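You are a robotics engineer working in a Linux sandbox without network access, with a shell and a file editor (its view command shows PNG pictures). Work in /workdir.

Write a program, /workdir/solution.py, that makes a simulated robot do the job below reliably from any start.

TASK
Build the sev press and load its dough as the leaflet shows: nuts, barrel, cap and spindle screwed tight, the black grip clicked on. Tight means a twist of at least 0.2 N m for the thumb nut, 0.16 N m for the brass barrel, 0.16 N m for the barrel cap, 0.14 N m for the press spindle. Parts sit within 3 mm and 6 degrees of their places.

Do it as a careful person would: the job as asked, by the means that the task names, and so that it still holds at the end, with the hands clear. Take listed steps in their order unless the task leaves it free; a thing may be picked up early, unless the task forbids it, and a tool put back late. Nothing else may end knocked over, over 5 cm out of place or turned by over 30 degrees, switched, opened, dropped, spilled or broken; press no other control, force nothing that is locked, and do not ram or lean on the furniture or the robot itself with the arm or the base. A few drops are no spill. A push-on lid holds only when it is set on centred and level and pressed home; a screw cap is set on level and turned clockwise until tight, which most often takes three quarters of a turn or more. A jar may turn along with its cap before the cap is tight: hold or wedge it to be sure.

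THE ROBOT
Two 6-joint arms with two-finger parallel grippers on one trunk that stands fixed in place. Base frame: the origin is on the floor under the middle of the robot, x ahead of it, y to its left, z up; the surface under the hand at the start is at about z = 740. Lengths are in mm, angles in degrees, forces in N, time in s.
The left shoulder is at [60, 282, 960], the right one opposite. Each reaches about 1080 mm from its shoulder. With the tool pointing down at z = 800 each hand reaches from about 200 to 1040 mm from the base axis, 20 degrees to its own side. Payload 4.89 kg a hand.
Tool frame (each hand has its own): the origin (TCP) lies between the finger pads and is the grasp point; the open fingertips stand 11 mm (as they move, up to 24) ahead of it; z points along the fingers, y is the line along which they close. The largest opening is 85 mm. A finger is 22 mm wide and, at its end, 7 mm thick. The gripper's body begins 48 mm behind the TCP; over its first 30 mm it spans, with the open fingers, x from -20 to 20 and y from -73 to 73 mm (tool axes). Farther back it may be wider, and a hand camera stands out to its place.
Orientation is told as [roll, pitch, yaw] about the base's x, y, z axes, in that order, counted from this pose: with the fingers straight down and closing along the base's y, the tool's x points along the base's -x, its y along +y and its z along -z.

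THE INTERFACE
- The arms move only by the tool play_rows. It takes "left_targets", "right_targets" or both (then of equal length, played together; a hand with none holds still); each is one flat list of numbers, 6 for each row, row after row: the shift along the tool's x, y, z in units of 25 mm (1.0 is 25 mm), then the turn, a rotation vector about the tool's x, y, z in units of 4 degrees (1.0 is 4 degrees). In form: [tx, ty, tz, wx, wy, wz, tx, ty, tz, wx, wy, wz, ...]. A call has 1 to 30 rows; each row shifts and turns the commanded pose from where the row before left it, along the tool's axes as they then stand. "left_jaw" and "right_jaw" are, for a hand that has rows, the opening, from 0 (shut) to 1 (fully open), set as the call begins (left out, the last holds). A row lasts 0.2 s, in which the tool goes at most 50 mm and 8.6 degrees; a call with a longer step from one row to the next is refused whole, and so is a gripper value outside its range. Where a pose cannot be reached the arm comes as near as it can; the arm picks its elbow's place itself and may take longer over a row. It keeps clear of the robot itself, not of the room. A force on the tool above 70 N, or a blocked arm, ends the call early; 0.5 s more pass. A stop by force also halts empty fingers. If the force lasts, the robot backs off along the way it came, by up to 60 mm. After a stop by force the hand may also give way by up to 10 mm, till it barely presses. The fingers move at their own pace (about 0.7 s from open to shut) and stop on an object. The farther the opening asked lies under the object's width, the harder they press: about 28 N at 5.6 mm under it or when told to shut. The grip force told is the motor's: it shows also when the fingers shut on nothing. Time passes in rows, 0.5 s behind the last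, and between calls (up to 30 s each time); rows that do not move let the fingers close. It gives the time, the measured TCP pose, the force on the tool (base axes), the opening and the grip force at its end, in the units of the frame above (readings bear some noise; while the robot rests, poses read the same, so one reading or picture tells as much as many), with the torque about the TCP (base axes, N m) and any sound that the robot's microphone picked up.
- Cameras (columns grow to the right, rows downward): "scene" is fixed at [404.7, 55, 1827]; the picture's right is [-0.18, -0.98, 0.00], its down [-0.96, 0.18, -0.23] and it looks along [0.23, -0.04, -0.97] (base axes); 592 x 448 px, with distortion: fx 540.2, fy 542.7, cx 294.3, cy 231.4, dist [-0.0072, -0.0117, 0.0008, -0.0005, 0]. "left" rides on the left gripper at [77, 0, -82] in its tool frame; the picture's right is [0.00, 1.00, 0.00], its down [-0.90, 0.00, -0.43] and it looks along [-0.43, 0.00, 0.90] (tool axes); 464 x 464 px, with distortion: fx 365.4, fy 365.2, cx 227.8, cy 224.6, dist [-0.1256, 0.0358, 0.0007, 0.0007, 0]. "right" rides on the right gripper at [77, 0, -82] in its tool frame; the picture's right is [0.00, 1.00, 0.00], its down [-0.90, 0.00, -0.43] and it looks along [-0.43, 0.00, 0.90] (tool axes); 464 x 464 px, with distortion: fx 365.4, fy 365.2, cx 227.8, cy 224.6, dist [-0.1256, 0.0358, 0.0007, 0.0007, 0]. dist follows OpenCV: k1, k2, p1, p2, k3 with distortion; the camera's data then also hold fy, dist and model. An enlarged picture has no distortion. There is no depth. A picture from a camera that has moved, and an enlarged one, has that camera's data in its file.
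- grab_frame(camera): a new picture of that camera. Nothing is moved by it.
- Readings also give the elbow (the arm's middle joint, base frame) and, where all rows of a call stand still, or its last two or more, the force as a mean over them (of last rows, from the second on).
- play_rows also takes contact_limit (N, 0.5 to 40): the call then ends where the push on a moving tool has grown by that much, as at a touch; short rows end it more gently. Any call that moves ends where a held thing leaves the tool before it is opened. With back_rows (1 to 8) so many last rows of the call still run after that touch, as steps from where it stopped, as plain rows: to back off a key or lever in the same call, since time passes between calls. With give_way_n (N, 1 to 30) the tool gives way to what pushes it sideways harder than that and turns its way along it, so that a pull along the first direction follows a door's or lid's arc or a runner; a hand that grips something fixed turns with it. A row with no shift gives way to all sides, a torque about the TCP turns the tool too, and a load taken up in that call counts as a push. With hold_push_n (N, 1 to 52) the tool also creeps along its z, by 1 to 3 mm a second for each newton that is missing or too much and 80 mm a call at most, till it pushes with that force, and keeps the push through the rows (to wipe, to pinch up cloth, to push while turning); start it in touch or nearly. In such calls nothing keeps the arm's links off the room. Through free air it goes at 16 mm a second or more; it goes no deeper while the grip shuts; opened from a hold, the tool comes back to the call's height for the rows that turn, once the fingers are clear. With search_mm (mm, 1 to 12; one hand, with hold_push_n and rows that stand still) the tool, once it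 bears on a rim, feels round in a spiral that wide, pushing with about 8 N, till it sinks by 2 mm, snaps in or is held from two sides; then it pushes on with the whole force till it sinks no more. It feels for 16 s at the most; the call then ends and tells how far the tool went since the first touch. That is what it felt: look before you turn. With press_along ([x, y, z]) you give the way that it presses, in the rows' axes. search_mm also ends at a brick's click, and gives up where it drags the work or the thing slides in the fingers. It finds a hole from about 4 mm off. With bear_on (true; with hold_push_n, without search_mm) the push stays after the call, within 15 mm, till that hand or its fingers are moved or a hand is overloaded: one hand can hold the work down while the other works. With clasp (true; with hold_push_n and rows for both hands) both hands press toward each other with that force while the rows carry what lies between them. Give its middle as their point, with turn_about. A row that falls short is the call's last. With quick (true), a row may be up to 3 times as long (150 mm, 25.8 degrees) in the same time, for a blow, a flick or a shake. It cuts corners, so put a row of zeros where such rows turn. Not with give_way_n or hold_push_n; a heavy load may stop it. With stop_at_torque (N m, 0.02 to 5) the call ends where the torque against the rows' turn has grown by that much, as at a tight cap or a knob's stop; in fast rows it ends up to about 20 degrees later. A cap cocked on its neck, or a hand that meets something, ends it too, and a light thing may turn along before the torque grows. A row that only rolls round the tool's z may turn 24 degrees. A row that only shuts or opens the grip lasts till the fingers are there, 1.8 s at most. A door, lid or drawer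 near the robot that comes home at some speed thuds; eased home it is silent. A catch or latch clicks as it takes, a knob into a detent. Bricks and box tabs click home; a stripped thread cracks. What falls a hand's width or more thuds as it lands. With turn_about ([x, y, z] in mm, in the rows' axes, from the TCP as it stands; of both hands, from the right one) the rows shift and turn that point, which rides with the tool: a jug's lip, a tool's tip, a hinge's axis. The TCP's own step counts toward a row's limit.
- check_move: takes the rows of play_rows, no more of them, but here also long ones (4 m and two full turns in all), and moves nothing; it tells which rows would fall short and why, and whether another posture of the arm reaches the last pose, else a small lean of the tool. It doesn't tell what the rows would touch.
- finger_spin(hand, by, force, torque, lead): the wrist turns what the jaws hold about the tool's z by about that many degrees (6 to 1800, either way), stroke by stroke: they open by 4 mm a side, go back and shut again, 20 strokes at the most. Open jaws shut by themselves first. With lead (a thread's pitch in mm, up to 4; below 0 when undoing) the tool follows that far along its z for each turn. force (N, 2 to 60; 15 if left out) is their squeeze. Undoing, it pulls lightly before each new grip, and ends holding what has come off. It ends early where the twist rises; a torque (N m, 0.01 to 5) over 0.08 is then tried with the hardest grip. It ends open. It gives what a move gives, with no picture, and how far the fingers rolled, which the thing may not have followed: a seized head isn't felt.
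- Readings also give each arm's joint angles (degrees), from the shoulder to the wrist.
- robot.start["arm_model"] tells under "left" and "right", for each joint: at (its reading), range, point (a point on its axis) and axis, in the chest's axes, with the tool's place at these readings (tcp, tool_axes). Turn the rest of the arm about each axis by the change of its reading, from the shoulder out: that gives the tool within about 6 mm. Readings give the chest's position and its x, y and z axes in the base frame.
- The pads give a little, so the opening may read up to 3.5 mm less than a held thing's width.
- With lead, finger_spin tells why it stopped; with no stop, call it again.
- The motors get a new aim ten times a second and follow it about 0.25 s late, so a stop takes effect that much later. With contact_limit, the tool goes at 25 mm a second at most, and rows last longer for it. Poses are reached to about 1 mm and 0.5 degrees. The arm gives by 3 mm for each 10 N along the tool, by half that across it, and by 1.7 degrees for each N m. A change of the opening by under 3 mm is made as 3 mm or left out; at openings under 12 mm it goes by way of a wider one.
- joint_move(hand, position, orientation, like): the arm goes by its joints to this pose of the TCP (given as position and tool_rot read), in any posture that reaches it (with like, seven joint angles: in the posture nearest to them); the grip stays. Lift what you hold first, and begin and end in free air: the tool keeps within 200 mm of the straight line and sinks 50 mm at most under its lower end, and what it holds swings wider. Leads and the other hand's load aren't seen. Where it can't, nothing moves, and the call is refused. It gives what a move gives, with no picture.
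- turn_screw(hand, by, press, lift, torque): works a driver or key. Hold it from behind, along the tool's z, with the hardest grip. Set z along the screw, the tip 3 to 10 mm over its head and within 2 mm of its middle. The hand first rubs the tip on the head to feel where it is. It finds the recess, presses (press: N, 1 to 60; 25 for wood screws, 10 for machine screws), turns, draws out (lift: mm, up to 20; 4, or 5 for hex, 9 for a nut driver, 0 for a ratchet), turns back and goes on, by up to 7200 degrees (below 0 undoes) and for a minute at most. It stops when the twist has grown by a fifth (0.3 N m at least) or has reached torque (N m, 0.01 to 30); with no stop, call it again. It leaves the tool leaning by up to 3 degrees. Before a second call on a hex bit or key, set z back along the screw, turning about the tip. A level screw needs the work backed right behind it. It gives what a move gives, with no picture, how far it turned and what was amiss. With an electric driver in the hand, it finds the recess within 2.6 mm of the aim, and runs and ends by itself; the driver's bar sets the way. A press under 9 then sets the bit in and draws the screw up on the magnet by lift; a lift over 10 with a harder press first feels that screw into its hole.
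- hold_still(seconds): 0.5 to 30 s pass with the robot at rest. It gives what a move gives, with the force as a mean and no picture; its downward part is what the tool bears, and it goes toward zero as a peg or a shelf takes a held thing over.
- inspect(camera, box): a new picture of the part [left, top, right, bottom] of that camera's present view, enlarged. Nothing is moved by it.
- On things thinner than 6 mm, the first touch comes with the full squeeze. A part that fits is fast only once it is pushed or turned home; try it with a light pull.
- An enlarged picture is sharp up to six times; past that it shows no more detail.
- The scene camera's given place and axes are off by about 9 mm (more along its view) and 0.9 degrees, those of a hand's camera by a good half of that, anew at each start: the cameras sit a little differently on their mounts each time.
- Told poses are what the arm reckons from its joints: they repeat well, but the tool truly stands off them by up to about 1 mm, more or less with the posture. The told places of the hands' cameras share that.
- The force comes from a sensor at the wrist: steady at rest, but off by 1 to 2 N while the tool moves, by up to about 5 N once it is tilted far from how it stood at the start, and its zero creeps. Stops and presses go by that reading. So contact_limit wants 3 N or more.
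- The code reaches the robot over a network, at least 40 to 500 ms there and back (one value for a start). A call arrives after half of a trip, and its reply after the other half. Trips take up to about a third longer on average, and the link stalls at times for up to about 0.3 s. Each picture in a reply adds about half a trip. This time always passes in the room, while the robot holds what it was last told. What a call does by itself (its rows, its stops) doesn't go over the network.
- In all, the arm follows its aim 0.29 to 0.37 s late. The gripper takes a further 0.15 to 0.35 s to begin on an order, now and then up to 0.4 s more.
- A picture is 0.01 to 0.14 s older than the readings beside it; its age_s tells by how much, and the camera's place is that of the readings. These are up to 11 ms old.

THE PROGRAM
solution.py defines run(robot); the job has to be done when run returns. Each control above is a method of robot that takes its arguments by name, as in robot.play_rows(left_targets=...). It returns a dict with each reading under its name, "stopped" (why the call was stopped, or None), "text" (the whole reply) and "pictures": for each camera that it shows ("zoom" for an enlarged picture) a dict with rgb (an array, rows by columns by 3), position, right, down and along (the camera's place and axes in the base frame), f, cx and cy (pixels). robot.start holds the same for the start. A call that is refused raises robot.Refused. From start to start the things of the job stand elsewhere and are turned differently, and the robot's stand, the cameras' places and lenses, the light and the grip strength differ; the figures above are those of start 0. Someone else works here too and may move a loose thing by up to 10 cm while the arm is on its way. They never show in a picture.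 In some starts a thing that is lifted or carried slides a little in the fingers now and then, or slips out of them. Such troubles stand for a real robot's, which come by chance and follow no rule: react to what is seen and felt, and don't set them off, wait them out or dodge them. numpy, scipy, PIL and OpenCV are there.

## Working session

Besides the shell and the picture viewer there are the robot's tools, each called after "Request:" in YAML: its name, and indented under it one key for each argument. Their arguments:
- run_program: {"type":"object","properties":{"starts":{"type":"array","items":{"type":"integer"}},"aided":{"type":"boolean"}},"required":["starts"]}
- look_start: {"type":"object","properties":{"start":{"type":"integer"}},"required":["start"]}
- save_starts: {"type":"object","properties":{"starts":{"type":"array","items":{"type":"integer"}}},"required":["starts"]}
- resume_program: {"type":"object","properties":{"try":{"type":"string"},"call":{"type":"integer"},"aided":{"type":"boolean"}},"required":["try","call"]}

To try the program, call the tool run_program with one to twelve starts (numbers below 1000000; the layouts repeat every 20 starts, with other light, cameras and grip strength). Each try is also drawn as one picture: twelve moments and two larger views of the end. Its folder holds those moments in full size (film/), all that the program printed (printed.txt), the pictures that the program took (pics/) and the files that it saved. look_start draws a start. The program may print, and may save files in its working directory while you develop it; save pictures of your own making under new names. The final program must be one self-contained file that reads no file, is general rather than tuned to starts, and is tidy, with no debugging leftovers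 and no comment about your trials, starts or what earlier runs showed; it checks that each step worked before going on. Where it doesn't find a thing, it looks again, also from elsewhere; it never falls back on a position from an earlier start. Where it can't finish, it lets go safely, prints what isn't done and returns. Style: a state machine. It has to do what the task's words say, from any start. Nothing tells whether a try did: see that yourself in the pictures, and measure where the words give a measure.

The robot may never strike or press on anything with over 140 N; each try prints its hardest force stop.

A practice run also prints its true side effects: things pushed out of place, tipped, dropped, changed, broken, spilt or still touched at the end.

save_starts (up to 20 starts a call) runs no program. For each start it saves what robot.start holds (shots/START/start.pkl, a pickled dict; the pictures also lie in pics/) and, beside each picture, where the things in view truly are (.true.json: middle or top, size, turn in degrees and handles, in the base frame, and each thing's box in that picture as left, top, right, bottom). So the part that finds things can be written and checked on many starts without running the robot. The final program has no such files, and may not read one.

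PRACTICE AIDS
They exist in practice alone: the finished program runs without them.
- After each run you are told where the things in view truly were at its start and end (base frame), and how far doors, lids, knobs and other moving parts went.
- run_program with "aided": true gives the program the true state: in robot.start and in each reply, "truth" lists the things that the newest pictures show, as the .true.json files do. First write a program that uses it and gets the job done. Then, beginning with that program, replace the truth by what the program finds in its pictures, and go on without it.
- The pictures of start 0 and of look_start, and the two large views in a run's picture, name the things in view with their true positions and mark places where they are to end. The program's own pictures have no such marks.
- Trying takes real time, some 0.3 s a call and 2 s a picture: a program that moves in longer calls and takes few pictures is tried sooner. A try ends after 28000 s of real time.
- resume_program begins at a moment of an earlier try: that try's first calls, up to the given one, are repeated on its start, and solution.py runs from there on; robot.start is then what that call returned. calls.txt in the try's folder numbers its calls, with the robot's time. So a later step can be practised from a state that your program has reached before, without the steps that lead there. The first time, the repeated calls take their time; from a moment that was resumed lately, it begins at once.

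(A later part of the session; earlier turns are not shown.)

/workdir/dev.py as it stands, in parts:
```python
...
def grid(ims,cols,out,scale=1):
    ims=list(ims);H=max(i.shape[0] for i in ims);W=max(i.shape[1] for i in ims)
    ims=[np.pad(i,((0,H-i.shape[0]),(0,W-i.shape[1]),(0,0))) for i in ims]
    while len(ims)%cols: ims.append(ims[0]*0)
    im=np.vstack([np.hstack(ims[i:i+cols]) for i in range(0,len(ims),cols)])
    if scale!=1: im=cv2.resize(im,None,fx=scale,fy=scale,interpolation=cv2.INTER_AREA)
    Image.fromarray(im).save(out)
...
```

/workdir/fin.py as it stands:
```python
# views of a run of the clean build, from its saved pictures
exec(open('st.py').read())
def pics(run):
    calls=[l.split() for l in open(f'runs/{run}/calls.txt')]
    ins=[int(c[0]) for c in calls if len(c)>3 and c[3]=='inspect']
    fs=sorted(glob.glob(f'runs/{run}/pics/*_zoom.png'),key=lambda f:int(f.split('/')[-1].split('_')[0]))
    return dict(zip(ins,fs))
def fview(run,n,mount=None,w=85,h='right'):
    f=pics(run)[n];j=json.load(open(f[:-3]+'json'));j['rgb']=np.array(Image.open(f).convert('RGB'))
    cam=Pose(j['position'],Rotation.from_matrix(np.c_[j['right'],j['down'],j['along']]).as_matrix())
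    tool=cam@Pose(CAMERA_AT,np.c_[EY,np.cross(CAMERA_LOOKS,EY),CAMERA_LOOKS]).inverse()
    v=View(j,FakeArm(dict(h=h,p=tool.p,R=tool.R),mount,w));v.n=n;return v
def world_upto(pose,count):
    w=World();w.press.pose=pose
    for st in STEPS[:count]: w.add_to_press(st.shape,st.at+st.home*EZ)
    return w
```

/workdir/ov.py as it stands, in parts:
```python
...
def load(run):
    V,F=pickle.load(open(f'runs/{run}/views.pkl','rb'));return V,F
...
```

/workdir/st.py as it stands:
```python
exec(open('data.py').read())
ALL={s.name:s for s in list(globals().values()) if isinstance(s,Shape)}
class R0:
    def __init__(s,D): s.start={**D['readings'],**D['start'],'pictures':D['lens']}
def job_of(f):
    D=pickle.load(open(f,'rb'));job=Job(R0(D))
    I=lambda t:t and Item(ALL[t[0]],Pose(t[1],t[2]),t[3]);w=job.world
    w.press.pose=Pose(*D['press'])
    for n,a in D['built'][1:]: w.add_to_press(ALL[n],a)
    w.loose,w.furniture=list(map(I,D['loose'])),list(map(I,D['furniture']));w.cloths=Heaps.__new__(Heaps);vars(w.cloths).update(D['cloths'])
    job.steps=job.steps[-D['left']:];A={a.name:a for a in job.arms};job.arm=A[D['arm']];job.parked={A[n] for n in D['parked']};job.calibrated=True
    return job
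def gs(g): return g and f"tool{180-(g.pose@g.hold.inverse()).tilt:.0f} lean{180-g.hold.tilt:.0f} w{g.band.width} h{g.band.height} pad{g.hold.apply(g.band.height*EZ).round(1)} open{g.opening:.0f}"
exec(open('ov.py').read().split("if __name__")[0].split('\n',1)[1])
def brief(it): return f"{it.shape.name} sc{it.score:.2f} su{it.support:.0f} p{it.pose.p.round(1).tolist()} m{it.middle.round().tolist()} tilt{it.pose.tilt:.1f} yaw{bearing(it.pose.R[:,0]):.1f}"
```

View /workdir/v/a.png

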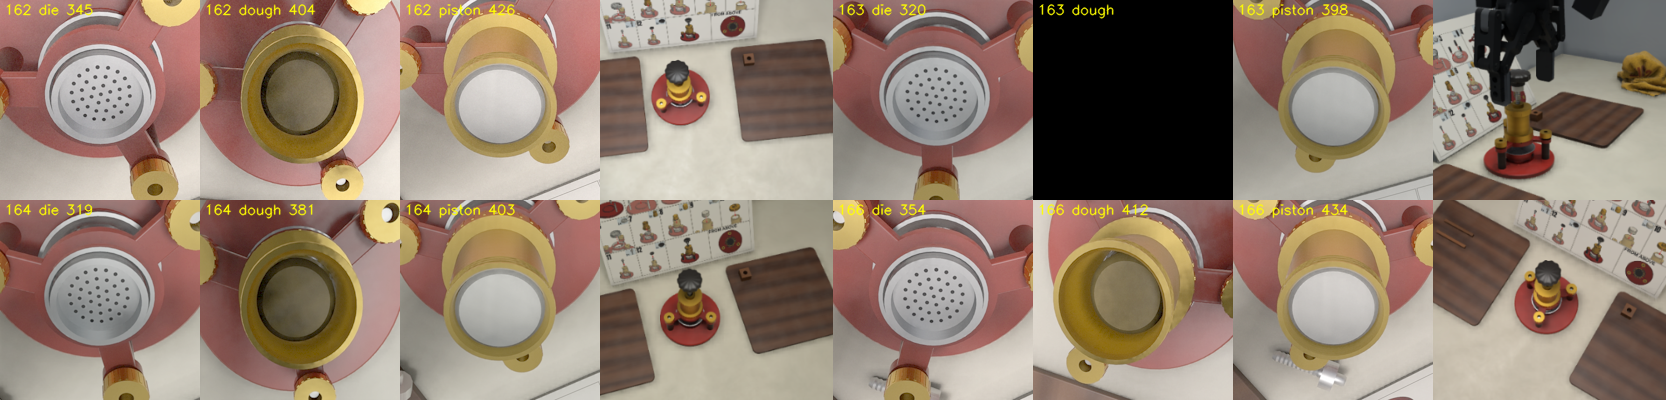

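```bash
cd /workdir && python - <<'EOF'
exec(open('fin.py').read())
P=pics('031_start163');ns=[n for n in P if 358<n<398]
grid([tag((np.sqrt(np.array(Image.open(P[n]).convert('RGB').resize((180,180)))/255.)*255).astype(np.uint8),str(n)) for n in ns],7,'v/a.png')
EOF
diff <(sed -n '/def screw/,/def click/p' src_021/i_job.py) <(sed -n '/def screw/,/def click/p' src/i_job.py); python tw.py 030_start161 030_start154 | cut -c1-700; md5sum solution.py final_031.py
```

```text
030_start161 nut rise0.0 1 1 -23 34 /1405 | nut rise0.1 -3 0 -24 36 /1381 | nut rise0.0 2 1 -24 34 /1382 | barrel rise0.0 2 -24 28 /622 -21 23 25 27 /826 | spindle rise0.1 2 2 -22 25 /1214 | snap@hold=20
    least: {'calibrate_cameras': (0.84, 'base'), 'locate': (0.38, 'grip'), 'pick': (0.67, 'cradle'), 'pick1': (0.62, 'cradle'), 'see_load': (0.39, 'cradle'), 'see_press': (0.48, 'press'), 'see_seated': (0.6, 'sleeve'), 'see_seat': (0.24, 'cap'), 'see_dough': (0.68, 'roll')}
030_start154 nut rise0.0 4 5 0 54 /1363 | nut rise0.0 10 26 29 39 /1407 | nut rise0.0 4 4 3 58 /1352 | barrel rise-0.1 2 -22 29 /623 | cap rise0.0 4 -22 27 31 /627 | spindle rise0.1 2 -23 23 30 /1214 | snap@hold=20
    least: {'calibrate_cameras': (0.83, 'base'), 'locate': (0.64, 'cap'), 'pick': (0.67, 'cradle'), 'pick1': (0.64, 'spindle'), 'see_load': (0.44, 'spindle'), 'see_press': (0.41, 'press'), 'see_seated': (0.55, 'sleeve'), 'see_seat': (0.59, 'spindle'), 'see_dough': (0.53, 'roll')}
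2fcc7eaf22347d2d2f925884747ba55f  solution.py
2fcc7eaf22347d2d2f925884747ba55f  final_031.py
```

View /workdir/v/a.png

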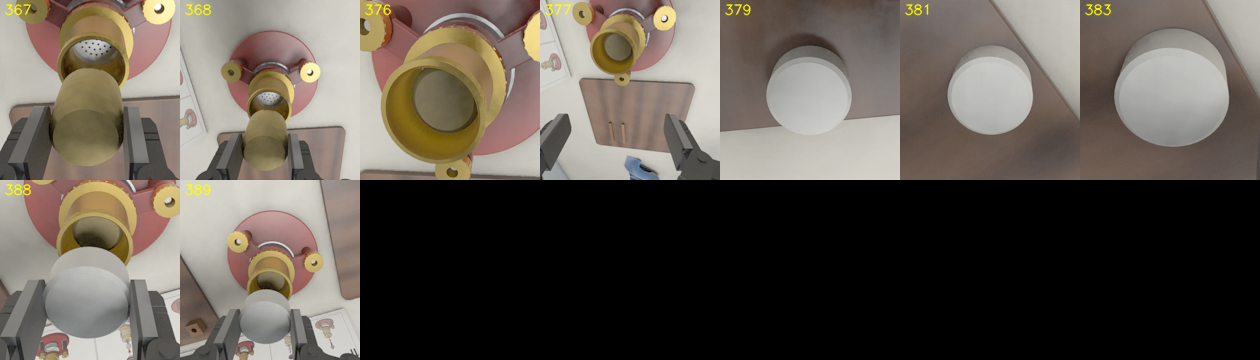

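Request:
run_program:
  starts: [172,173,174,175,176,177,178,179,180,181]

```text
start 172: the program ran to its end; ended at 856 s after 503 calls; force stops 0; side effects: none; picture: runs/032_start172/film.png
truly, at the start (base frame, mm): press base middle [616.0, 105.0, 774.0], turned -96.0 degrees; catch dish middle [715.0, 260.0, 761.0], turned -90.0 degrees; leg sleeve middle [636.0, 255.0, 770.0], turned -94.0 degrees; leg sleeve middle [585.0, 295.0, 770.0], turned -90.0 degrees; leg sleeve middle [550.0, 392.0, 770.0], turned 124.0 degrees; three-armed cradle middle [722.0, 445.0, 762.0], turned 1.0 degrees; steel die middle [489.0, -107.0, 753.0], turned 141.0 degrees; dough roll middle [549.0, -296.0, 768.0], turned -26.0 degrees; white piston middle [625.0, -95.0, 760.0], turned -90.0 degrees; thumb nut middle [525.0, 240.0, 756.0], turned -90.0 degrees; thumb nut middle [525.0, 300.0, 756.0], turned -90.0 degrees; thumb nut middle [498.0, 401.0, 756.0], turned 28.0 degrees; brass barrel middle [732.0, -301.0, 782.0], turned -168.0 degrees; barrel cap middle [540.0, -185.0, 759.0], turned -90.0 degrees; press spindle middle [720.0, -95.0, 783.0], turned -90.0 degrees; black hand grip middle [430.0, -203.0, 753.0], turned -75.0 degrees
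truly, at the end (base frame, mm): press base middle [616.0, 105.0, 774.0], turned -97.0 degrees; catch dish middle [616.0, 105.0, 764.0], turned -95.0 degrees; leg sleeve middle [593.0, 161.0, 773.0], turned -74.0 degrees; leg sleeve middle [675.0, 97.0, 773.0], turned -133.0 degrees; leg sleeve middle [580.0, 58.0, 773.0], turned 80.0 degrees; three-armed cradle middle [610.0, 119.0, 801.0], turned 23.0 degrees; thumb nut middle [579.0, 58.0, 809.0], turned -126.0 degrees; thumb nut middle [675.0, 98.0, 809.0], turned -111.0 degrees; thumb nut middle [593.0, 161.0, 809.0], turned -22.0 degrees; brass barrel middle [615.0, 105.0, 835.0], turned -133.0 degrees; barrel cap middle [615.0, 105.0, 871.0], turned -62.0 degrees; black hand grip middle [615.0, 105.0, 937.0], turned -52.0 degrees; yellow t-shirt middle [583.0, -541.0, 772.0], its own corners (two of the hem, then the upper outer ends) [[504.0, -545.0, 741.0], [576.0, -537.0, 741.0], [632.0, -639.0, 741.0], [528.0, -464.0, 741.0]], the middle of its top edge [667.0, -564.0, 745.0], 21% lying open; blue napkin middle [592.0, 668.0, 765.0], its own corners [[550.0, 676.0, 741.0], [588.0, 778.0, 741.0], [542.0, 687.0, 789.0], [657.0, 544.0, 743.0]], 21% lying open; leg board middle [630.0, 345.0, 748.0], turned -90.0 degrees
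catch dish: fitted
leg sleeve: fitted
leg sleeve: fitted
leg sleeve: fitted
cradle: fitted
thumb nut: fitted
thumb nut: fitted
thumb nut: fitted
steel die: fitted
brass barrel: fitted
dough roll: fitted
white piston: fitted
barrel cap: fitted
press spindle: fitted
black hand grip: fitted
The press is built and loaded.

start 173: the program ran to its end; ended at 1675 s after 701 calls; force stops 0; side effects: none; picture: runs/032_start173/film.png
truly, at the start (base frame, mm): press base middle [675.0, 2.0, 774.0], turned -94.0 degrees; catch dish middle [765.0, 210.0, 761.0], turned -90.0 degrees; leg sleeve middle [664.0, 192.0, 770.0], turned 177.0 degrees; leg sleeve middle [587.0, 366.0, 770.0], turned -172.0 degrees; leg sleeve middle [639.0, 383.0, 770.0], turned 113.0 degrees; three-armed cradle middle [753.0, 364.0, 763.0], turned -136.0 degrees; steel die middle [585.0, -145.0, 755.0], turned -90.0 degrees; dough roll middle [744.0, -348.0, 768.0], turned 124.0 degrees; white piston middle [675.0, -145.0, 760.0], turned -90.0 degrees; thumb nut middle [600.0, 209.0, 756.0], turned -4.0 degrees; thumb nut middle [575.0, 250.0, 756.0], turned -90.0 degrees; thumb nut middle [575.0, 310.0, 756.0], turned -90.0 degrees; brass barrel middle [801.0, -240.0, 782.0], turned 73.0 degrees; barrel cap middle [601.0, -221.0, 759.0], turned -69.0 degrees; press spindle middle [749.0, -133.0, 759.0], turned 5.0 degrees; black hand grip middle [536.0, -344.0, 759.0], turned 145.0 degrees
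truly, at the end (base frame, mm): press base middle [676.0, 2.0, 774.0], turned -94.0 degrees; catch dish middle [676.0, 1.0, 764.0], turned -81.0 degrees; leg sleeve middle [735.0, -2.0, 773.0], turned 155.0 degrees; leg sleeve middle [642.0, -48.0, 773.0], turned 142.0 degrees; leg sleeve middle [650.0, 56.0, 773.0], turned 123.0 degrees; three-armed cradle middle [667.0, -10.0, 801.0], turned 146.0 degrees; thumb nut middle [642.0, -48.0, 809.0], turned -35.0 degrees; thumb nut middle [649.0, 56.0, 809.0], turned -107.0 degrees; thumb nut middle [735.0, -2.0, 809.0], turned -107.0 degrees; brass barrel middle [676.0, 2.0, 835.0], turned 94.0 degrees; barrel cap middle [676.0, 2.0, 871.0], turned -43.0 degrees; press spindle middle [676.0, 2.0, 900.0], turned 102.0 degrees; black hand grip middle [676.0, 2.0, 937.0], turned 175.0 degrees; yellow t-shirt middle [633.0, -590.0, 772.0], its own corners (two of the hem, then the upper outer ends) [[554.0, -595.0, 741.0], [626.0, -587.0, 741.0], [682.0, -689.0, 741.0], [579.0, -513.0, 741.0]], the middle of its top edge [717.0, -613.0, 745.0], 21% lying open; blue napkin middle [641.0, 618.0, 765.0], its own corners [[600.0, 626.0, 741.0], [638.0, 728.0, 741.0], [592.0, 637.0, 789.0], [707.0, 494.0, 743.0]], 21% lying open; leg board middle [680.0, 295.0, 748.0], turned -90.0 degrees
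catch dish: fitted
leg sleeve: fitted
leg sleeve: fitted
leg sleeve: fitted
cradle: fitted
thumb nut: fitted
thumb nut: fitted
thumb nut: fitted
steel die: fitted
brass barrel: fitted
dough roll: fitted
white piston: fitted
barrel cap: fitted
press spindle: the fingers did not close on it
press spindle: it is not where it was seen
press spindle: it is not where it was seen
press spindle: there is no way to take it
press spindle: it is not where it was seen
press spindle: it is not where it was seen
press spindle: fitted
black hand grip: fitted
The press is built and loaded.

start 174: the program ran to its end; ended at 1230 s after 714 calls; force stops 0; side effects: none; picture: runs/032_start174/film.png
truly, at the start (base frame, mm): press base middle [619.0, 5.0, 774.0], turned -94.0 degrees; catch dish middle [715.0, 160.0, 761.0], turned -90.0 degrees; leg sleeve middle [629.0, 158.0, 770.0], turned -52.0 degrees; leg sleeve middle [598.0, 334.0, 770.0], turned -86.0 degrees; leg sleeve middle [584.0, 283.0, 770.0], turned -148.0 degrees; three-armed cradle middle [727.0, 337.0, 761.0], turned 82.0 degrees; steel die middle [488.0, -173.0, 753.0], turned -17.0 degrees; dough roll middle [643.0, -313.0, 768.0], turned -111.0 degrees; white piston middle [550.0, -428.0, 758.0], turned 84.0 degrees; thumb nut middle [525.0, 140.0, 756.0], turned -90.0 degrees; thumb nut middle [525.0, 200.0, 756.0], turned -90.0 degrees; thumb nut middle [501.0, 334.0, 756.0], turned 135.0 degrees; brass barrel middle [778.0, -320.0, 779.0], turned 11.0 degrees; barrel cap middle [540.0, -285.0, 759.0], turned -90.0 degrees; press spindle middle [738.0, -156.0, 754.0], turned 34.0 degrees; black hand grip middle [406.0, -321.0, 753.0], turned 16.0 degrees
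truly, at the end (base frame, mm): press base middle [618.0, 5.0, 774.0], turned -94.0 degrees; catch dish middle [619.0, 5.0, 764.0], turned -79.0 degrees; leg sleeve middle [679.0, 0.0, 773.0], turned -71.0 degrees; leg sleeve middle [592.0, 59.0, 773.0], turned -64.0 degrees; leg sleeve middle [585.0, -45.0, 773.0], turned 171.0 degrees; three-armed cradle middle [612.0, 18.0, 801.0], turned 25.0 degrees; steel die middle [619.0, 4.0, 808.0], turned -4.0 degrees; dough roll middle [440.0, -39.0, 759.0], turned -58.0 degrees; white piston middle [550.0, -428.0, 757.0], turned 84.0 degrees; thumb nut middle [592.0, 59.0, 809.0], turned -104.0 degrees; thumb nut middle [585.0, -45.0, 809.0], turned -109.0 degrees; thumb nut middle [678.0, 0.0, 809.0], turned 88.0 degrees; brass barrel middle [619.0, 4.0, 836.0], turned 41.0 degrees; barrel cap middle [540.0, -285.0, 759.0], turned -90.0 degrees; press spindle middle [738.0, -156.0, 754.0], turned 30.0 degrees; black hand grip middle [406.0, -321.0, 753.0], turned 16.0 degrees
catch dish: fitted
leg sleeve: fitted
leg sleeve: fitted
leg sleeve: fitted
cradle: fitted
thumb nut: fitted
thumb nut: fitted
thumb nut: fitted
steel die: it is not where it was seen
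steel die: it is not where it was seen
steel die: fitted
brass barrel: fitted
dough roll: the fingers did not close on it
dough roll: it is not where it was seen
dough roll: it is not where it was seen
dough roll: it is not where it was seen
dough roll: it is not where it was seen
Not done: dough roll, white piston, barrel cap, press spindle, black hand grip

start 175: the program ran to its end; ended at 1324 s after 698 calls; force stops 0; side effects: none; picture: runs/032_start175/film.png
truly, at the start (base frame, mm): press base middle [708.0, 114.0, 774.0], turned -91.0 degrees; catch dish middle [765.0, 260.0, 761.0], turned -90.0 degrees; leg sleeve middle [652.0, 245.0, 770.0], turned -168.0 degrees; leg sleeve middle [614.0, 439.0, 770.0], turned -152.0 degrees; leg sleeve middle [589.0, 394.0, 770.0], turned -176.0 degrees; three-armed cradle middle [794.0, 415.0, 759.0], turned 18.0 degrees; steel die middle [548.0, -88.0, 755.0], turned -1.0 degrees; dough roll middle [752.0, -204.0, 768.0], turned -110.0 degrees; white piston middle [675.0, -95.0, 760.0], turned -90.0 degrees; thumb nut middle [586.0, 222.0, 756.0], turned 44.0 degrees; thumb nut middle [575.0, 300.0, 756.0], turned -90.0 degrees; thumb nut middle [518.0, 378.0, 747.0], turned 64.0 degrees; brass barrel middle [772.0, -299.0, 782.0], turned 179.0 degrees; barrel cap middle [565.0, -190.0, 759.0], turned 169.0 degrees; press spindle middle [610.0, -56.0, 757.0], turned 76.0 degrees; black hand grip middle [450.0, -231.0, 753.0], turned 11.0 degrees
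truly, at the end (base frame, mm): press base middle [708.0, 114.0, 774.0], turned -90.0 degrees; catch dish middle [708.0, 113.0, 764.0], turned -92.0 degrees; leg sleeve middle [678.0, 165.0, 773.0], turned -128.0 degrees; leg sleeve middle [767.0, 113.0, 773.0], turned 151.0 degrees; leg sleeve middle [678.0, 62.0, 773.0], turned 140.0 degrees; three-armed cradle middle [701.0, 126.0, 801.0], turned 30.0 degrees; thumb nut middle [678.0, 166.0, 809.0], turned 12.0 degrees; thumb nut middle [678.0, 62.0, 809.0], turned -118.0 degrees; thumb nut middle [768.0, 113.0, 809.0], turned -74.0 degrees; brass barrel middle [708.0, 113.0, 835.0], turned -150.0 degrees; barrel cap middle [708.0, 113.0, 871.0], turned -172.0 degrees; black hand grip middle [708.0, 113.0, 937.0], turned 75.0 degrees; yellow t-shirt middle [633.0, -541.0, 772.0], its own corners (two of the hem, then the upper outer ends) [[554.0, -545.0, 741.0], [626.0, -537.0, 741.0], [682.0, -639.0, 741.0], [578.0, -464.0, 741.0]], the middle of its top edge [717.0, -564.0, 745.0], 21% lying open; blue napkin middle [642.0, 668.0, 765.0], its own corners [[600.0, 676.0, 741.0], [638.0, 778.0, 741.0], [592.0, 687.0, 789.0], [707.0, 544.0, 743.0]], 21% lying open; leg board middle [680.0, 345.0, 748.0], turned -90.0 degrees
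catch dish: fitted
leg sleeve: fitted
leg sleeve: fitted
leg sleeve: fitted
cradle: fitted
thumb nut: it did not come up with the hand
thumb nut: fitted
thumb nut: fitted
thumb nut: fitted
steel die: fitted
brass barrel: fitted
dough roll: it is not where it was seen
dough roll: fitted
white piston: fitted
barrel cap: fitted
press spindle: fitted
black hand grip: a move was stopped (stopped in row 5 (right hand): the held thing left the tool; the commanded pose is now the measured one)
black hand grip: fitted
The press is built and loaded.

start 176: the program ran to its end; ended at 1073 s after 564 calls; force stops 0; side effects: none; picture: runs/032_start176/film.png
truly, at the start (base frame, mm): press base middle [703.0, 129.0, 774.0], turned 90.0 degrees; catch dish middle [654.0, 494.0, 761.0], turned -97.0 degrees; leg sleeve middle [695.0, 559.0, 748.0], turned 3.0 degrees; leg sleeve middle [823.0, 497.0, 770.0], turned 52.0 degrees; leg sleeve middle [674.0, 365.0, 770.0], turned 75.0 degrees; three-armed cradle middle [780.0, 399.0, 764.0], turned 1.0 degrees; steel die middle [635.0, -45.0, 755.0], turned -90.0 degrees; dough roll middle [717.0, -255.0, 768.0], turned -173.0 degrees; white piston middle [725.0, -45.0, 760.0], turned -90.0 degrees; thumb nut middle [625.0, 290.0, 756.0], turned -90.0 degrees; thumb nut middle [625.0, 350.0, 756.0], turned -90.0 degrees; thumb nut middle [587.0, 424.0, 752.0], turned 9.0 degrees; brass barrel middle [752.0, -135.0, 782.0], turned -61.0 degrees; barrel cap middle [663.0, -155.0, 759.0], turned -10.0 degrees; press spindle middle [845.0, 2.0, 754.0], turned 81.0 degrees; black hand grip middle [551.0, -256.0, 753.0], turned -38.0 degrees
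truly, at the end (base frame, mm): press base middle [701.0, 129.0, 774.0], turned 89.0 degrees; catch dish middle [702.0, 129.0, 764.0], turned -86.0 degrees; leg sleeve middle [732.0, 180.0, 773.0], turned 67.0 degrees; leg sleeve middle [729.0, 76.0, 773.0], turned 14.0 degrees; leg sleeve middle [641.0, 130.0, 773.0], turned 40.0 degrees; three-armed cradle middle [708.0, 141.0, 801.0], turned -31.0 degrees; thumb nut middle [729.0, 76.0, 809.0], turned -106.0 degrees; thumb nut middle [641.0, 131.0, 809.0], turned -123.0 degrees; thumb nut middle [732.0, 180.0, 809.0], turned -32.0 degrees; brass barrel middle [700.0, 129.0, 835.0], turned -42.0 degrees; barrel cap middle [700.0, 129.0, 871.0], turned 23.0 degrees; black hand grip middle [700.0, 129.0, 937.0], turned -16.0 degrees; yellow t-shirt middle [683.0, -491.0, 772.0], its own corners (two of the hem, then the upper outer ends) [[604.0, -495.0, 741.0], [676.0, -487.0, 741.0], [732.0, -589.0, 741.0], [628.0, -414.0, 741.0]], the middle of its top edge [767.0, -514.0, 745.0], 21% lying open; leg board middle [730.0, 395.0, 748.0], turned -90.0 degrees
catch dish: it is not where it was seen
catch dish: fitted
leg sleeve: fitted
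leg sleeve: fitted
leg sleeve: fitted
cradle: fitted
thumb nut: fitted
thumb nut: fitted
thumb nut: fitted
steel die: fitted
brass barrel: fitted
dough roll: fitted
white piston: fitted
barrel cap: fitted
press spindle: fitted
black hand grip: fitted
The press is built and loaded.

start 177: the program ran to its end; ended at 1079 s after 588 calls; force stops 0; side effects: none; picture: runs/032_start177/film.png
truly, at the start (base frame, mm): press base middle [704.0, 32.0, 774.0], turned 165.0 degrees; catch dish middle [765.0, 210.0, 761.0], turned -90.0 degrees; leg sleeve middle [651.0, 428.0, 770.0], turned 115.0 degrees; leg sleeve middle [586.0, 376.0, 770.0], turned -165.0 degrees; leg sleeve middle [667.0, 244.0, 770.0], turned 125.0 degrees; three-armed cradle middle [788.0, 393.0, 760.0], turned -124.0 degrees; steel die middle [604.0, -150.0, 755.0], turned 153.0 degrees; dough roll middle [761.0, -355.0, 768.0], turned 86.0 degrees; white piston middle [675.0, -145.0, 760.0], turned -90.0 degrees; thumb nut middle [575.0, 190.0, 756.0], turned -90.0 degrees; thumb nut middle [575.0, 250.0, 756.0], turned -90.0 degrees; thumb nut middle [575.0, 310.0, 756.0], turned -90.0 degrees; brass barrel middle [615.0, -350.0, 782.0], turned 100.0 degrees; barrel cap middle [590.0, -235.0, 759.0], turned -90.0 degrees; press spindle middle [736.0, -134.0, 760.0], turned 33.0 degrees; black hand grip middle [441.0, -245.0, 753.0], turned -24.0 degrees
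truly, at the end (base frame, mm): press base middle [704.0, 32.0, 774.0], turned 165.0 degrees; catch dish middle [704.0, 32.0, 764.0], turned -128.0 degrees; leg sleeve middle [661.0, 74.0, 773.0], turned 25.0 degrees; leg sleeve middle [761.0, 48.0, 773.0], turned 159.0 degrees; leg sleeve middle [688.0, -26.0, 773.0], turned 98.0 degrees; three-armed cradle middle [700.0, 17.0, 801.0], turned 165.0 degrees; thumb nut middle [661.0, 74.0, 809.0], turned -110.0 degrees; thumb nut middle [688.0, -26.0, 809.0], turned -104.0 degrees; thumb nut middle [761.0, 47.0, 809.0], turned -103.0 degrees; brass barrel middle [704.0, 32.0, 835.0], turned 138.0 degrees; barrel cap middle [704.0, 32.0, 871.0], turned -68.0 degrees; black hand grip middle [704.0, 32.0, 937.0], turned 0.0 degrees; yellow t-shirt middle [633.0, -590.0, 772.0], its own corners (two of the hem, then the upper outer ends) [[554.0, -595.0, 741.0], [626.0, -587.0, 741.0], [682.0, -689.0, 741.0], [579.0, -513.0, 741.0]], the middle of its top edge [717.0, -613.0, 745.0], 21% lying open; blue napkin middle [641.0, 618.0, 765.0], its own corners [[600.0, 626.0, 741.0], [638.0, 728.0, 741.0], [592.0, 637.0, 789.0], [707.0, 494.0, 743.0]], 21% lying open; leg board middle [680.0, 295.0, 748.0], turned -90.0 degrees
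catch dish: fitted
leg sleeve: fitted
leg sleeve: fitted
leg sleeve: fitted
cradle: fitted
thumb nut: fitted
thumb nut: fitted
thumb nut: fitted
steel die: a move was stopped (stopped in row 5 (right hand): the held thing left the tool; the commanded pose is now the measured one)
steel die: it is not where it was seen
steel die: fitted
brass barrel: fitted
dough roll: fitted
white piston: fitted
barrel cap: fitted
press spindle: fitted
black hand grip: fitted
The press is built and loaded.

start 178: the program ran to its end; ended at 880 s after 529 calls; force stops 0; side effects: none; picture: runs/032_start178/film.png
truly, at the start (base frame, mm): press base middle [657.0, 94.0, 774.0], turned -82.0 degrees; catch dish middle [716.0, 262.0, 761.0], turned -90.0 degrees; leg sleeve middle [564.0, 223.0, 770.0], turned -86.0 degrees; leg sleeve middle [651.0, 263.0, 770.0], turned 7.0 degrees; leg sleeve middle [543.0, 357.0, 770.0], turned -52.0 degrees; three-armed cradle middle [670.0, 433.0, 763.0], turned -84.0 degrees; steel die middle [492.0, -104.0, 754.0], turned -32.0 degrees; dough roll middle [590.0, -272.0, 768.0], turned 134.0 degrees; white piston middle [658.0, -95.0, 760.0], turned 55.0 degrees; thumb nut middle [526.0, 241.0, 756.0], turned -90.0 degrees; thumb nut middle [525.0, 301.0, 756.0], turned -90.0 degrees; thumb nut middle [567.0, 473.0, 756.0], turned 156.0 degrees; brass barrel middle [776.0, -179.0, 780.0], turned -92.0 degrees; barrel cap middle [540.0, -185.0, 759.0], turned -90.0 degrees; press spindle middle [731.0, -47.0, 754.0], turned 110.0 degrees; black hand grip middle [371.0, -246.0, 753.0], turned -6.0 degrees
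truly, at the end (base frame, mm): press base middle [657.0, 95.0, 774.0], turned -82.0 degrees; catch dish middle [658.0, 95.0, 764.0], turned -79.0 degrees; leg sleeve middle [717.0, 103.0, 773.0], turned -113.0 degrees; leg sleeve middle [620.0, 142.0, 773.0], turned 53.0 degrees; leg sleeve middle [635.0, 40.0, 773.0], turned -77.0 degrees; three-armed cradle middle [672.0, 97.0, 801.0], turned -82.0 degrees; thumb nut middle [717.0, 103.0, 809.0], turned -96.0 degrees; thumb nut middle [635.0, 39.0, 809.0], turned -126.0 degrees; thumb nut middle [620.0, 142.0, 809.0], turned 97.0 degrees; brass barrel middle [657.0, 95.0, 835.0], turned -69.0 degrees; barrel cap middle [657.0, 95.0, 871.0], turned -72.0 degrees; press spindle middle [657.0, 95.0, 900.0], turned -171.0 degrees; black hand grip middle [657.0, 95.0, 937.0], turned 23.0 degrees; yellow t-shirt middle [583.0, -541.0, 772.0], its own corners (two of the hem, then the upper outer ends) [[504.0, -545.0, 741.0], [576.0, -537.0, 741.0], [632.0, -639.0, 741.0], [528.0, -464.0, 741.0]], the middle of its top edge [667.0, -564.0, 745.0], 21% lying open; blue napkin middle [592.0, 668.0, 765.0], its own corners [[550.0, 676.0, 741.0], [588.0, 778.0, 741.0], [542.0, 687.0, 789.0], [657.0, 544.0, 743.0]], 21% lying open; leg board middle [630.0, 346.0, 748.0], turned -90.0 degrees
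catch dish: fitted
leg sleeve: fitted
leg sleeve: fitted
leg sleeve: fitted
cradle: fitted
thumb nut: fitted
thumb nut: fitted
thumb nut: fitted
steel die: fitted
brass barrel: fitted
dough roll: fitted
white piston: fitted
barrel cap: fitted
press spindle: fitted
black hand grip: fitted
The press is built and loaded.

start 179: the program ran to its end; ended at 889 s after 544 calls; force stops 0; side effects: none; picture: runs/032_start179/film.png
truly, at the start (base frame, mm): press base middle [738.0, -40.0, 774.0], turned -80.0 degrees; catch dish middle [815.0, 160.0, 761.0], turned -90.0 degrees; leg sleeve middle [723.0, 147.0, 770.0], turned -158.0 degrees; leg sleeve middle [748.0, 220.0, 770.0], turned 81.0 degrees; leg sleeve middle [647.0, 333.0, 770.0], turned -164.0 degrees; three-armed cradle middle [823.0, 350.0, 762.0], turned -173.0 degrees; steel die middle [658.0, -207.0, 755.0], turned 111.0 degrees; dough roll middle [807.0, -371.0, 768.0], turned 46.0 degrees; white piston middle [725.0, -195.0, 760.0], turned -90.0 degrees; thumb nut middle [621.0, 119.0, 756.0], turned 21.0 degrees; thumb nut middle [625.0, 200.0, 756.0], turned -90.0 degrees; thumb nut middle [625.0, 260.0, 756.0], turned -90.0 degrees; brass barrel middle [729.0, -322.0, 782.0], turned 102.0 degrees; barrel cap middle [640.0, -285.0, 759.0], turned -90.0 degrees; press spindle middle [796.0, -200.0, 759.0], turned 151.0 degrees; black hand grip middle [522.0, -388.0, 753.0], turned -19.0 degrees
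truly, at the end (base frame, mm): press base middle [737.0, -40.0, 774.0], turned -80.0 degrees; catch dish middle [737.0, -40.0, 764.0], turned -126.0 degrees; leg sleeve middle [796.0, -31.0, 773.0], turned -164.0 degrees; leg sleeve middle [716.0, -97.0, 773.0], turned 56.0 degrees; leg sleeve middle [699.0, 6.0, 773.0], turned -135.0 degrees; three-armed cradle middle [731.0, -54.0, 801.0], turned 159.0 degrees; thumb nut middle [716.0, -96.0, 809.0], turned -3.0 degrees; thumb nut middle [699.0, 6.0, 809.0], turned -116.0 degrees; thumb nut middle [796.0, -30.0, 809.0], turned -114.0 degrees; brass barrel middle [737.0, -40.0, 836.0], turned 130.0 degrees; barrel cap middle [737.0, -40.0, 872.0], turned -64.0 degrees; black hand grip middle [737.0, -40.0, 937.0], turned 11.0 degrees; blue napkin middle [692.0, 568.0, 765.0], its own corners [[650.0, 576.0, 741.0], [688.0, 678.0, 741.0], [642.0, 587.0, 789.0], [757.0, 444.0, 743.0]], 21% lying open; yellow t-shirt middle [683.0, -641.0, 772.0], its own corners (two of the hem, then the upper outer ends) [[604.0, -645.0, 741.0], [676.0, -637.0, 741.0], [732.0, -739.0, 741.0], [628.0, -564.0, 741.0]], the middle of its top edge [767.0, -664.0, 745.0], 21% lying open
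catch dish: fitted
leg sleeve: fitted
leg sleeve: fitted
leg sleeve: fitted
cradle: fitted
thumb nut: fitted
thumb nut: fitted
thumb nut: fitted
steel die: fitted
brass barrel: fitted
dough roll: a move was stopped (stopped in row 5 (right hand): the held thing left the tool; the commanded pose is now the measured one)
dough roll: fitted
white piston: fitted
barrel cap: fitted
press spindle: fitted
black hand grip: fitted
The press is built and loaded.

start 180: the program ran to its end; ended at 978 s after 588 calls; force stops 0; side effects: none; picture: runs/032_start180/film.png
truly, at the start (base frame, mm): press base middle [744.0, 36.0, 774.0], turned -112.0 degrees; catch dish middle [752.0, 244.0, 761.0], turned 102.0 degrees; leg sleeve middle [673.0, 207.0, 770.0], turned -170.0 degrees; leg sleeve middle [630.0, 314.0, 770.0], turned 122.0 degrees; leg sleeve middle [666.0, 318.0, 770.0], turned 6.0 degrees; three-armed cradle middle [806.0, 393.0, 763.0], turned -150.0 degrees; steel die middle [635.0, -145.0, 755.0], turned -90.0 degrees; dough roll middle [721.0, -237.0, 768.0], turned 71.0 degrees; white piston middle [725.0, -145.0, 760.0], turned -90.0 degrees; thumb nut middle [625.0, 190.0, 756.0], turned -90.0 degrees; thumb nut middle [625.0, 250.0, 756.0], turned -90.0 degrees; thumb nut middle [581.0, 402.0, 752.0], turned 87.0 degrees; brass barrel middle [818.0, -330.0, 782.0], turned -13.0 degrees; barrel cap middle [640.0, -215.0, 759.0], turned -172.0 degrees; press spindle middle [842.0, -136.0, 760.0], turned -86.0 degrees; black hand grip middle [628.0, -291.0, 762.0], turned 83.0 degrees
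truly, at the end (base frame, mm): press base middle [743.0, 37.0, 774.0], turned -112.0 degrees; catch dish middle [743.0, 38.0, 764.0], turned 86.0 degrees; leg sleeve middle [736.0, 97.0, 773.0], turned -157.0 degrees; leg sleeve middle [799.0, 15.0, 773.0], turned 110.0 degrees; leg sleeve middle [696.0, 1.0, 773.0], turned -15.0 degrees; three-armed cradle middle [732.0, 28.0, 801.0], turned 127.0 degrees; thumb nut middle [735.0, 97.0, 809.0], turned -104.0 degrees; thumb nut middle [696.0, 0.0, 809.0], turned -65.0 degrees; thumb nut middle [799.0, 14.0, 809.0], turned 134.0 degrees; brass barrel middle [743.0, 37.0, 835.0], turned 12.0 degrees; barrel cap middle [743.0, 37.0, 871.0], turned -144.0 degrees; press spindle middle [743.0, 37.0, 900.0], turned 53.0 degrees; black hand grip middle [743.0, 37.0, 937.0], turned 114.0 degrees; yellow t-shirt middle [683.0, -591.0, 772.0], its own corners (two of the hem, then the upper outer ends) [[604.0, -595.0, 741.0], [676.0, -587.0, 741.0], [732.0, -689.0, 741.0], [628.0, -514.0, 741.0]], the middle of its top edge [767.0, -614.0, 745.0], 21% lying open; blue napkin middle [692.0, 618.0, 765.0], its own corners [[650.0, 626.0, 741.0], [688.0, 728.0, 741.0], [642.0, 637.0, 789.0], [757.0, 494.0, 743.0]], 21% lying open
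catch dish: fitted
leg sleeve: fitted
leg sleeve: fitted
leg sleeve: it is not where it was seen
leg sleeve: fitted
cradle: fitted
thumb nut: fitted
thumb nut: it is not where it was seen
thumb nut: fitted
thumb nut: fitted
steel die: fitted
brass barrel: fitted
dough roll: fitted
white piston: fitted
barrel cap: fitted
press spindle: fitted
black hand grip: fitted
The press is built and loaded.

start 181: the program ran to its end; ended at 1241 s after 630 calls; force stops 0; side effects: none; picture: runs/032_start181/film.png
truly, at the start (base frame, mm): press base middle [753.0, 146.0, 774.0], turned -88.0 degrees; catch dish middle [815.0, 310.0, 761.0], turned -90.0 degrees; leg sleeve middle [683.0, 310.0, 770.0], turned 170.0 degrees; leg sleeve middle [720.0, 323.0, 770.0], turned 148.0 degrees; leg sleeve middle [847.0, 374.0, 770.0], turned -102.0 degrees; three-armed cradle middle [691.0, 516.0, 756.0], turned -12.0 degrees; steel die middle [611.0, -56.0, 755.0], turned -47.0 degrees; dough roll middle [747.0, -254.0, 768.0], turned 178.0 degrees; white piston middle [725.0, -45.0, 760.0], turned -90.0 degrees; thumb nut middle [613.0, 246.0, 752.0], turned 4.0 degrees; thumb nut middle [625.0, 350.0, 756.0], turned -90.0 degrees; thumb nut middle [625.0, 410.0, 756.0], turned -90.0 degrees; brass barrel middle [875.0, -158.0, 780.0], turned -134.0 degrees; barrel cap middle [651.0, -148.0, 759.0], turned 88.0 degrees; press spindle middle [854.0, -31.0, 759.0], turned -21.0 degrees; black hand grip middle [460.0, -164.0, 753.0], turned 49.0 degrees
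truly, at the end (base frame, mm): press base middle [753.0, 146.0, 774.0], turned -89.0 degrees; catch dish middle [753.0, 146.0, 764.0], turned -99.0 degrees; leg sleeve middle [813.0, 148.0, 773.0], turned 144.0 degrees; leg sleeve middle [724.0, 94.0, 773.0], turned 89.0 degrees; leg sleeve middle [721.0, 197.0, 773.0], turned -79.0 degrees; three-armed cradle middle [768.0, 145.0, 801.0], turned -89.0 degrees; thumb nut middle [813.0, 147.0, 809.0], turned 79.0 degrees; thumb nut middle [724.0, 93.0, 809.0], turned -115.0 degrees; thumb nut middle [722.0, 197.0, 809.0], turned 169.0 degrees; brass barrel middle [753.0, 145.0, 836.0], turned -93.0 degrees; barrel cap middle [753.0, 145.0, 872.0], turned 112.0 degrees; black hand grip middle [753.0, 145.0, 937.0], turned 76.0 degrees; yellow t-shirt middle [683.0, -491.0, 772.0], its own corners (two of the hem, then the upper outer ends) [[604.0, -495.0, 741.0], [676.0, -487.0, 741.0], [732.0, -589.0, 741.0], [628.0, -414.0, 741.0]], the middle of its top edge [767.0, -514.0, 745.0], 21% lying open; leg board middle [730.0, 395.0, 748.0], turned -90.0 degrees
catch dish: fitted
leg sleeve: fitted
leg sleeve: fitted
leg sleeve: fitted
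cradle: fitted
thumb nut: fitted
thumb nut: fitted
thumb nut: fitted
steel die: fitted
brass barrel: fitted
dough roll: fitted
white piston: a move was stopped (stopped in row 8 (left hand): the held thing left the tool; the commanded pose is now the measured one)
white piston: fitted
barrel cap: fitted
press spindle: fitted
black hand grip: fitted
The press is built and loaded.
```

```bash
cd /workdir; python - <<'EOF'
exec(open('fin.py').read())
run='032_start174';P=pics(run);T={int(l.split()[0]):l.split()[1] for l in open(f'runs/{run}/calls.txt')}
out=[]
for n,f in P.items():
    if n>420:
        j=json.load(open(f[:-3]+'json'))
        if j['f']>400: out.append(n);print(n,T[n],np.round(j['position']).tolist(),round(j['f']))
ims=[tag((np.sqrt(np.array(Image.open(P[n]).convert('RGB').resize((200,200)))/255.)*255).astype(np.uint8),f'{n} t{T[n]}') for n in out]
grid(ims,8,'v/a.png')
EOF
```

```text
455 779.0 [575.0, -113.0, 988.0] 1095
457 781.1 [699.0, -65.0, 988.0] 1097
487 847.2 [580.0, 81.0, 1001.0] 1081
489 849.3 [701.0, 25.0, 1001.0] 1080
519 912.4 [550.0, 45.0, 1017.0] 968
521 914.5 [610.0, -76.0, 1017.0] 968
550 973.4 [572.0, -82.0, 992.0] 1103
552 975.4 [695.0, -26.0, 992.0] 1097
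582 1039.3 [574.0, -272.0, 955.0] 969
584 1041.3 [708.0, -276.0, 955.0] 968
586 1046.7 [699.0, -262.0, 911.0] 1019
598 1063.9 [439.0, 38.0, 894.0] 717
604 1071.7 [372.0, -1.0, 945.0] 968
606 1073.8 [440.0, -116.0, 946.0] 968
608 1078.2 [445.0, -116.0, 901.0] 1018
617 1088.9 [439.0, -117.0, 893.0] 715
622 1096.0 [402.0, -107.0, 945.0] 964
624 1098.0 [517.0, -39.0, 945.0] 962
626 1103.0 [514.0, -53.0, 904.0] 1019
635 1113.9 [516.0, -40.0, 894.0] 715
640 1121.7 [363.0, -41.0, 946.0] 962
642 1123.9 [477.0, 27.0, 946.0] 962
644 1129.0 [478.0, 27.0, 903.0] 1025
655 1142.4 [478.0, 26.0, 894.0] 711
660 1150.3 [372.0, -2.0, 944.0] 968
662 1152.4 [439.0, -116.0, 944.0] 963
664 1158.0 [447.0, -115.0, 903.0] 1025
674 1169.8 [439.0, -116.0, 894.0] 715
679 1177.0 [403.0, -106.0, 944.0] 962
681 1179.0 [517.0, -38.0, 944.0] 968
683 1184.3 [516.0, -41.0, 902.0] 1019
692 1195.0 [516.0, -39.0, 893.0] 715
697 1202.9 [364.0, -39.0, 945.0] 962
699 1204.9 [478.0, 28.0, 945.0] 963
701 1210.3 [473.0, 28.0, 903.0] 1025
710 1221.2 [479.0, 27.0, 893.0] 717
```

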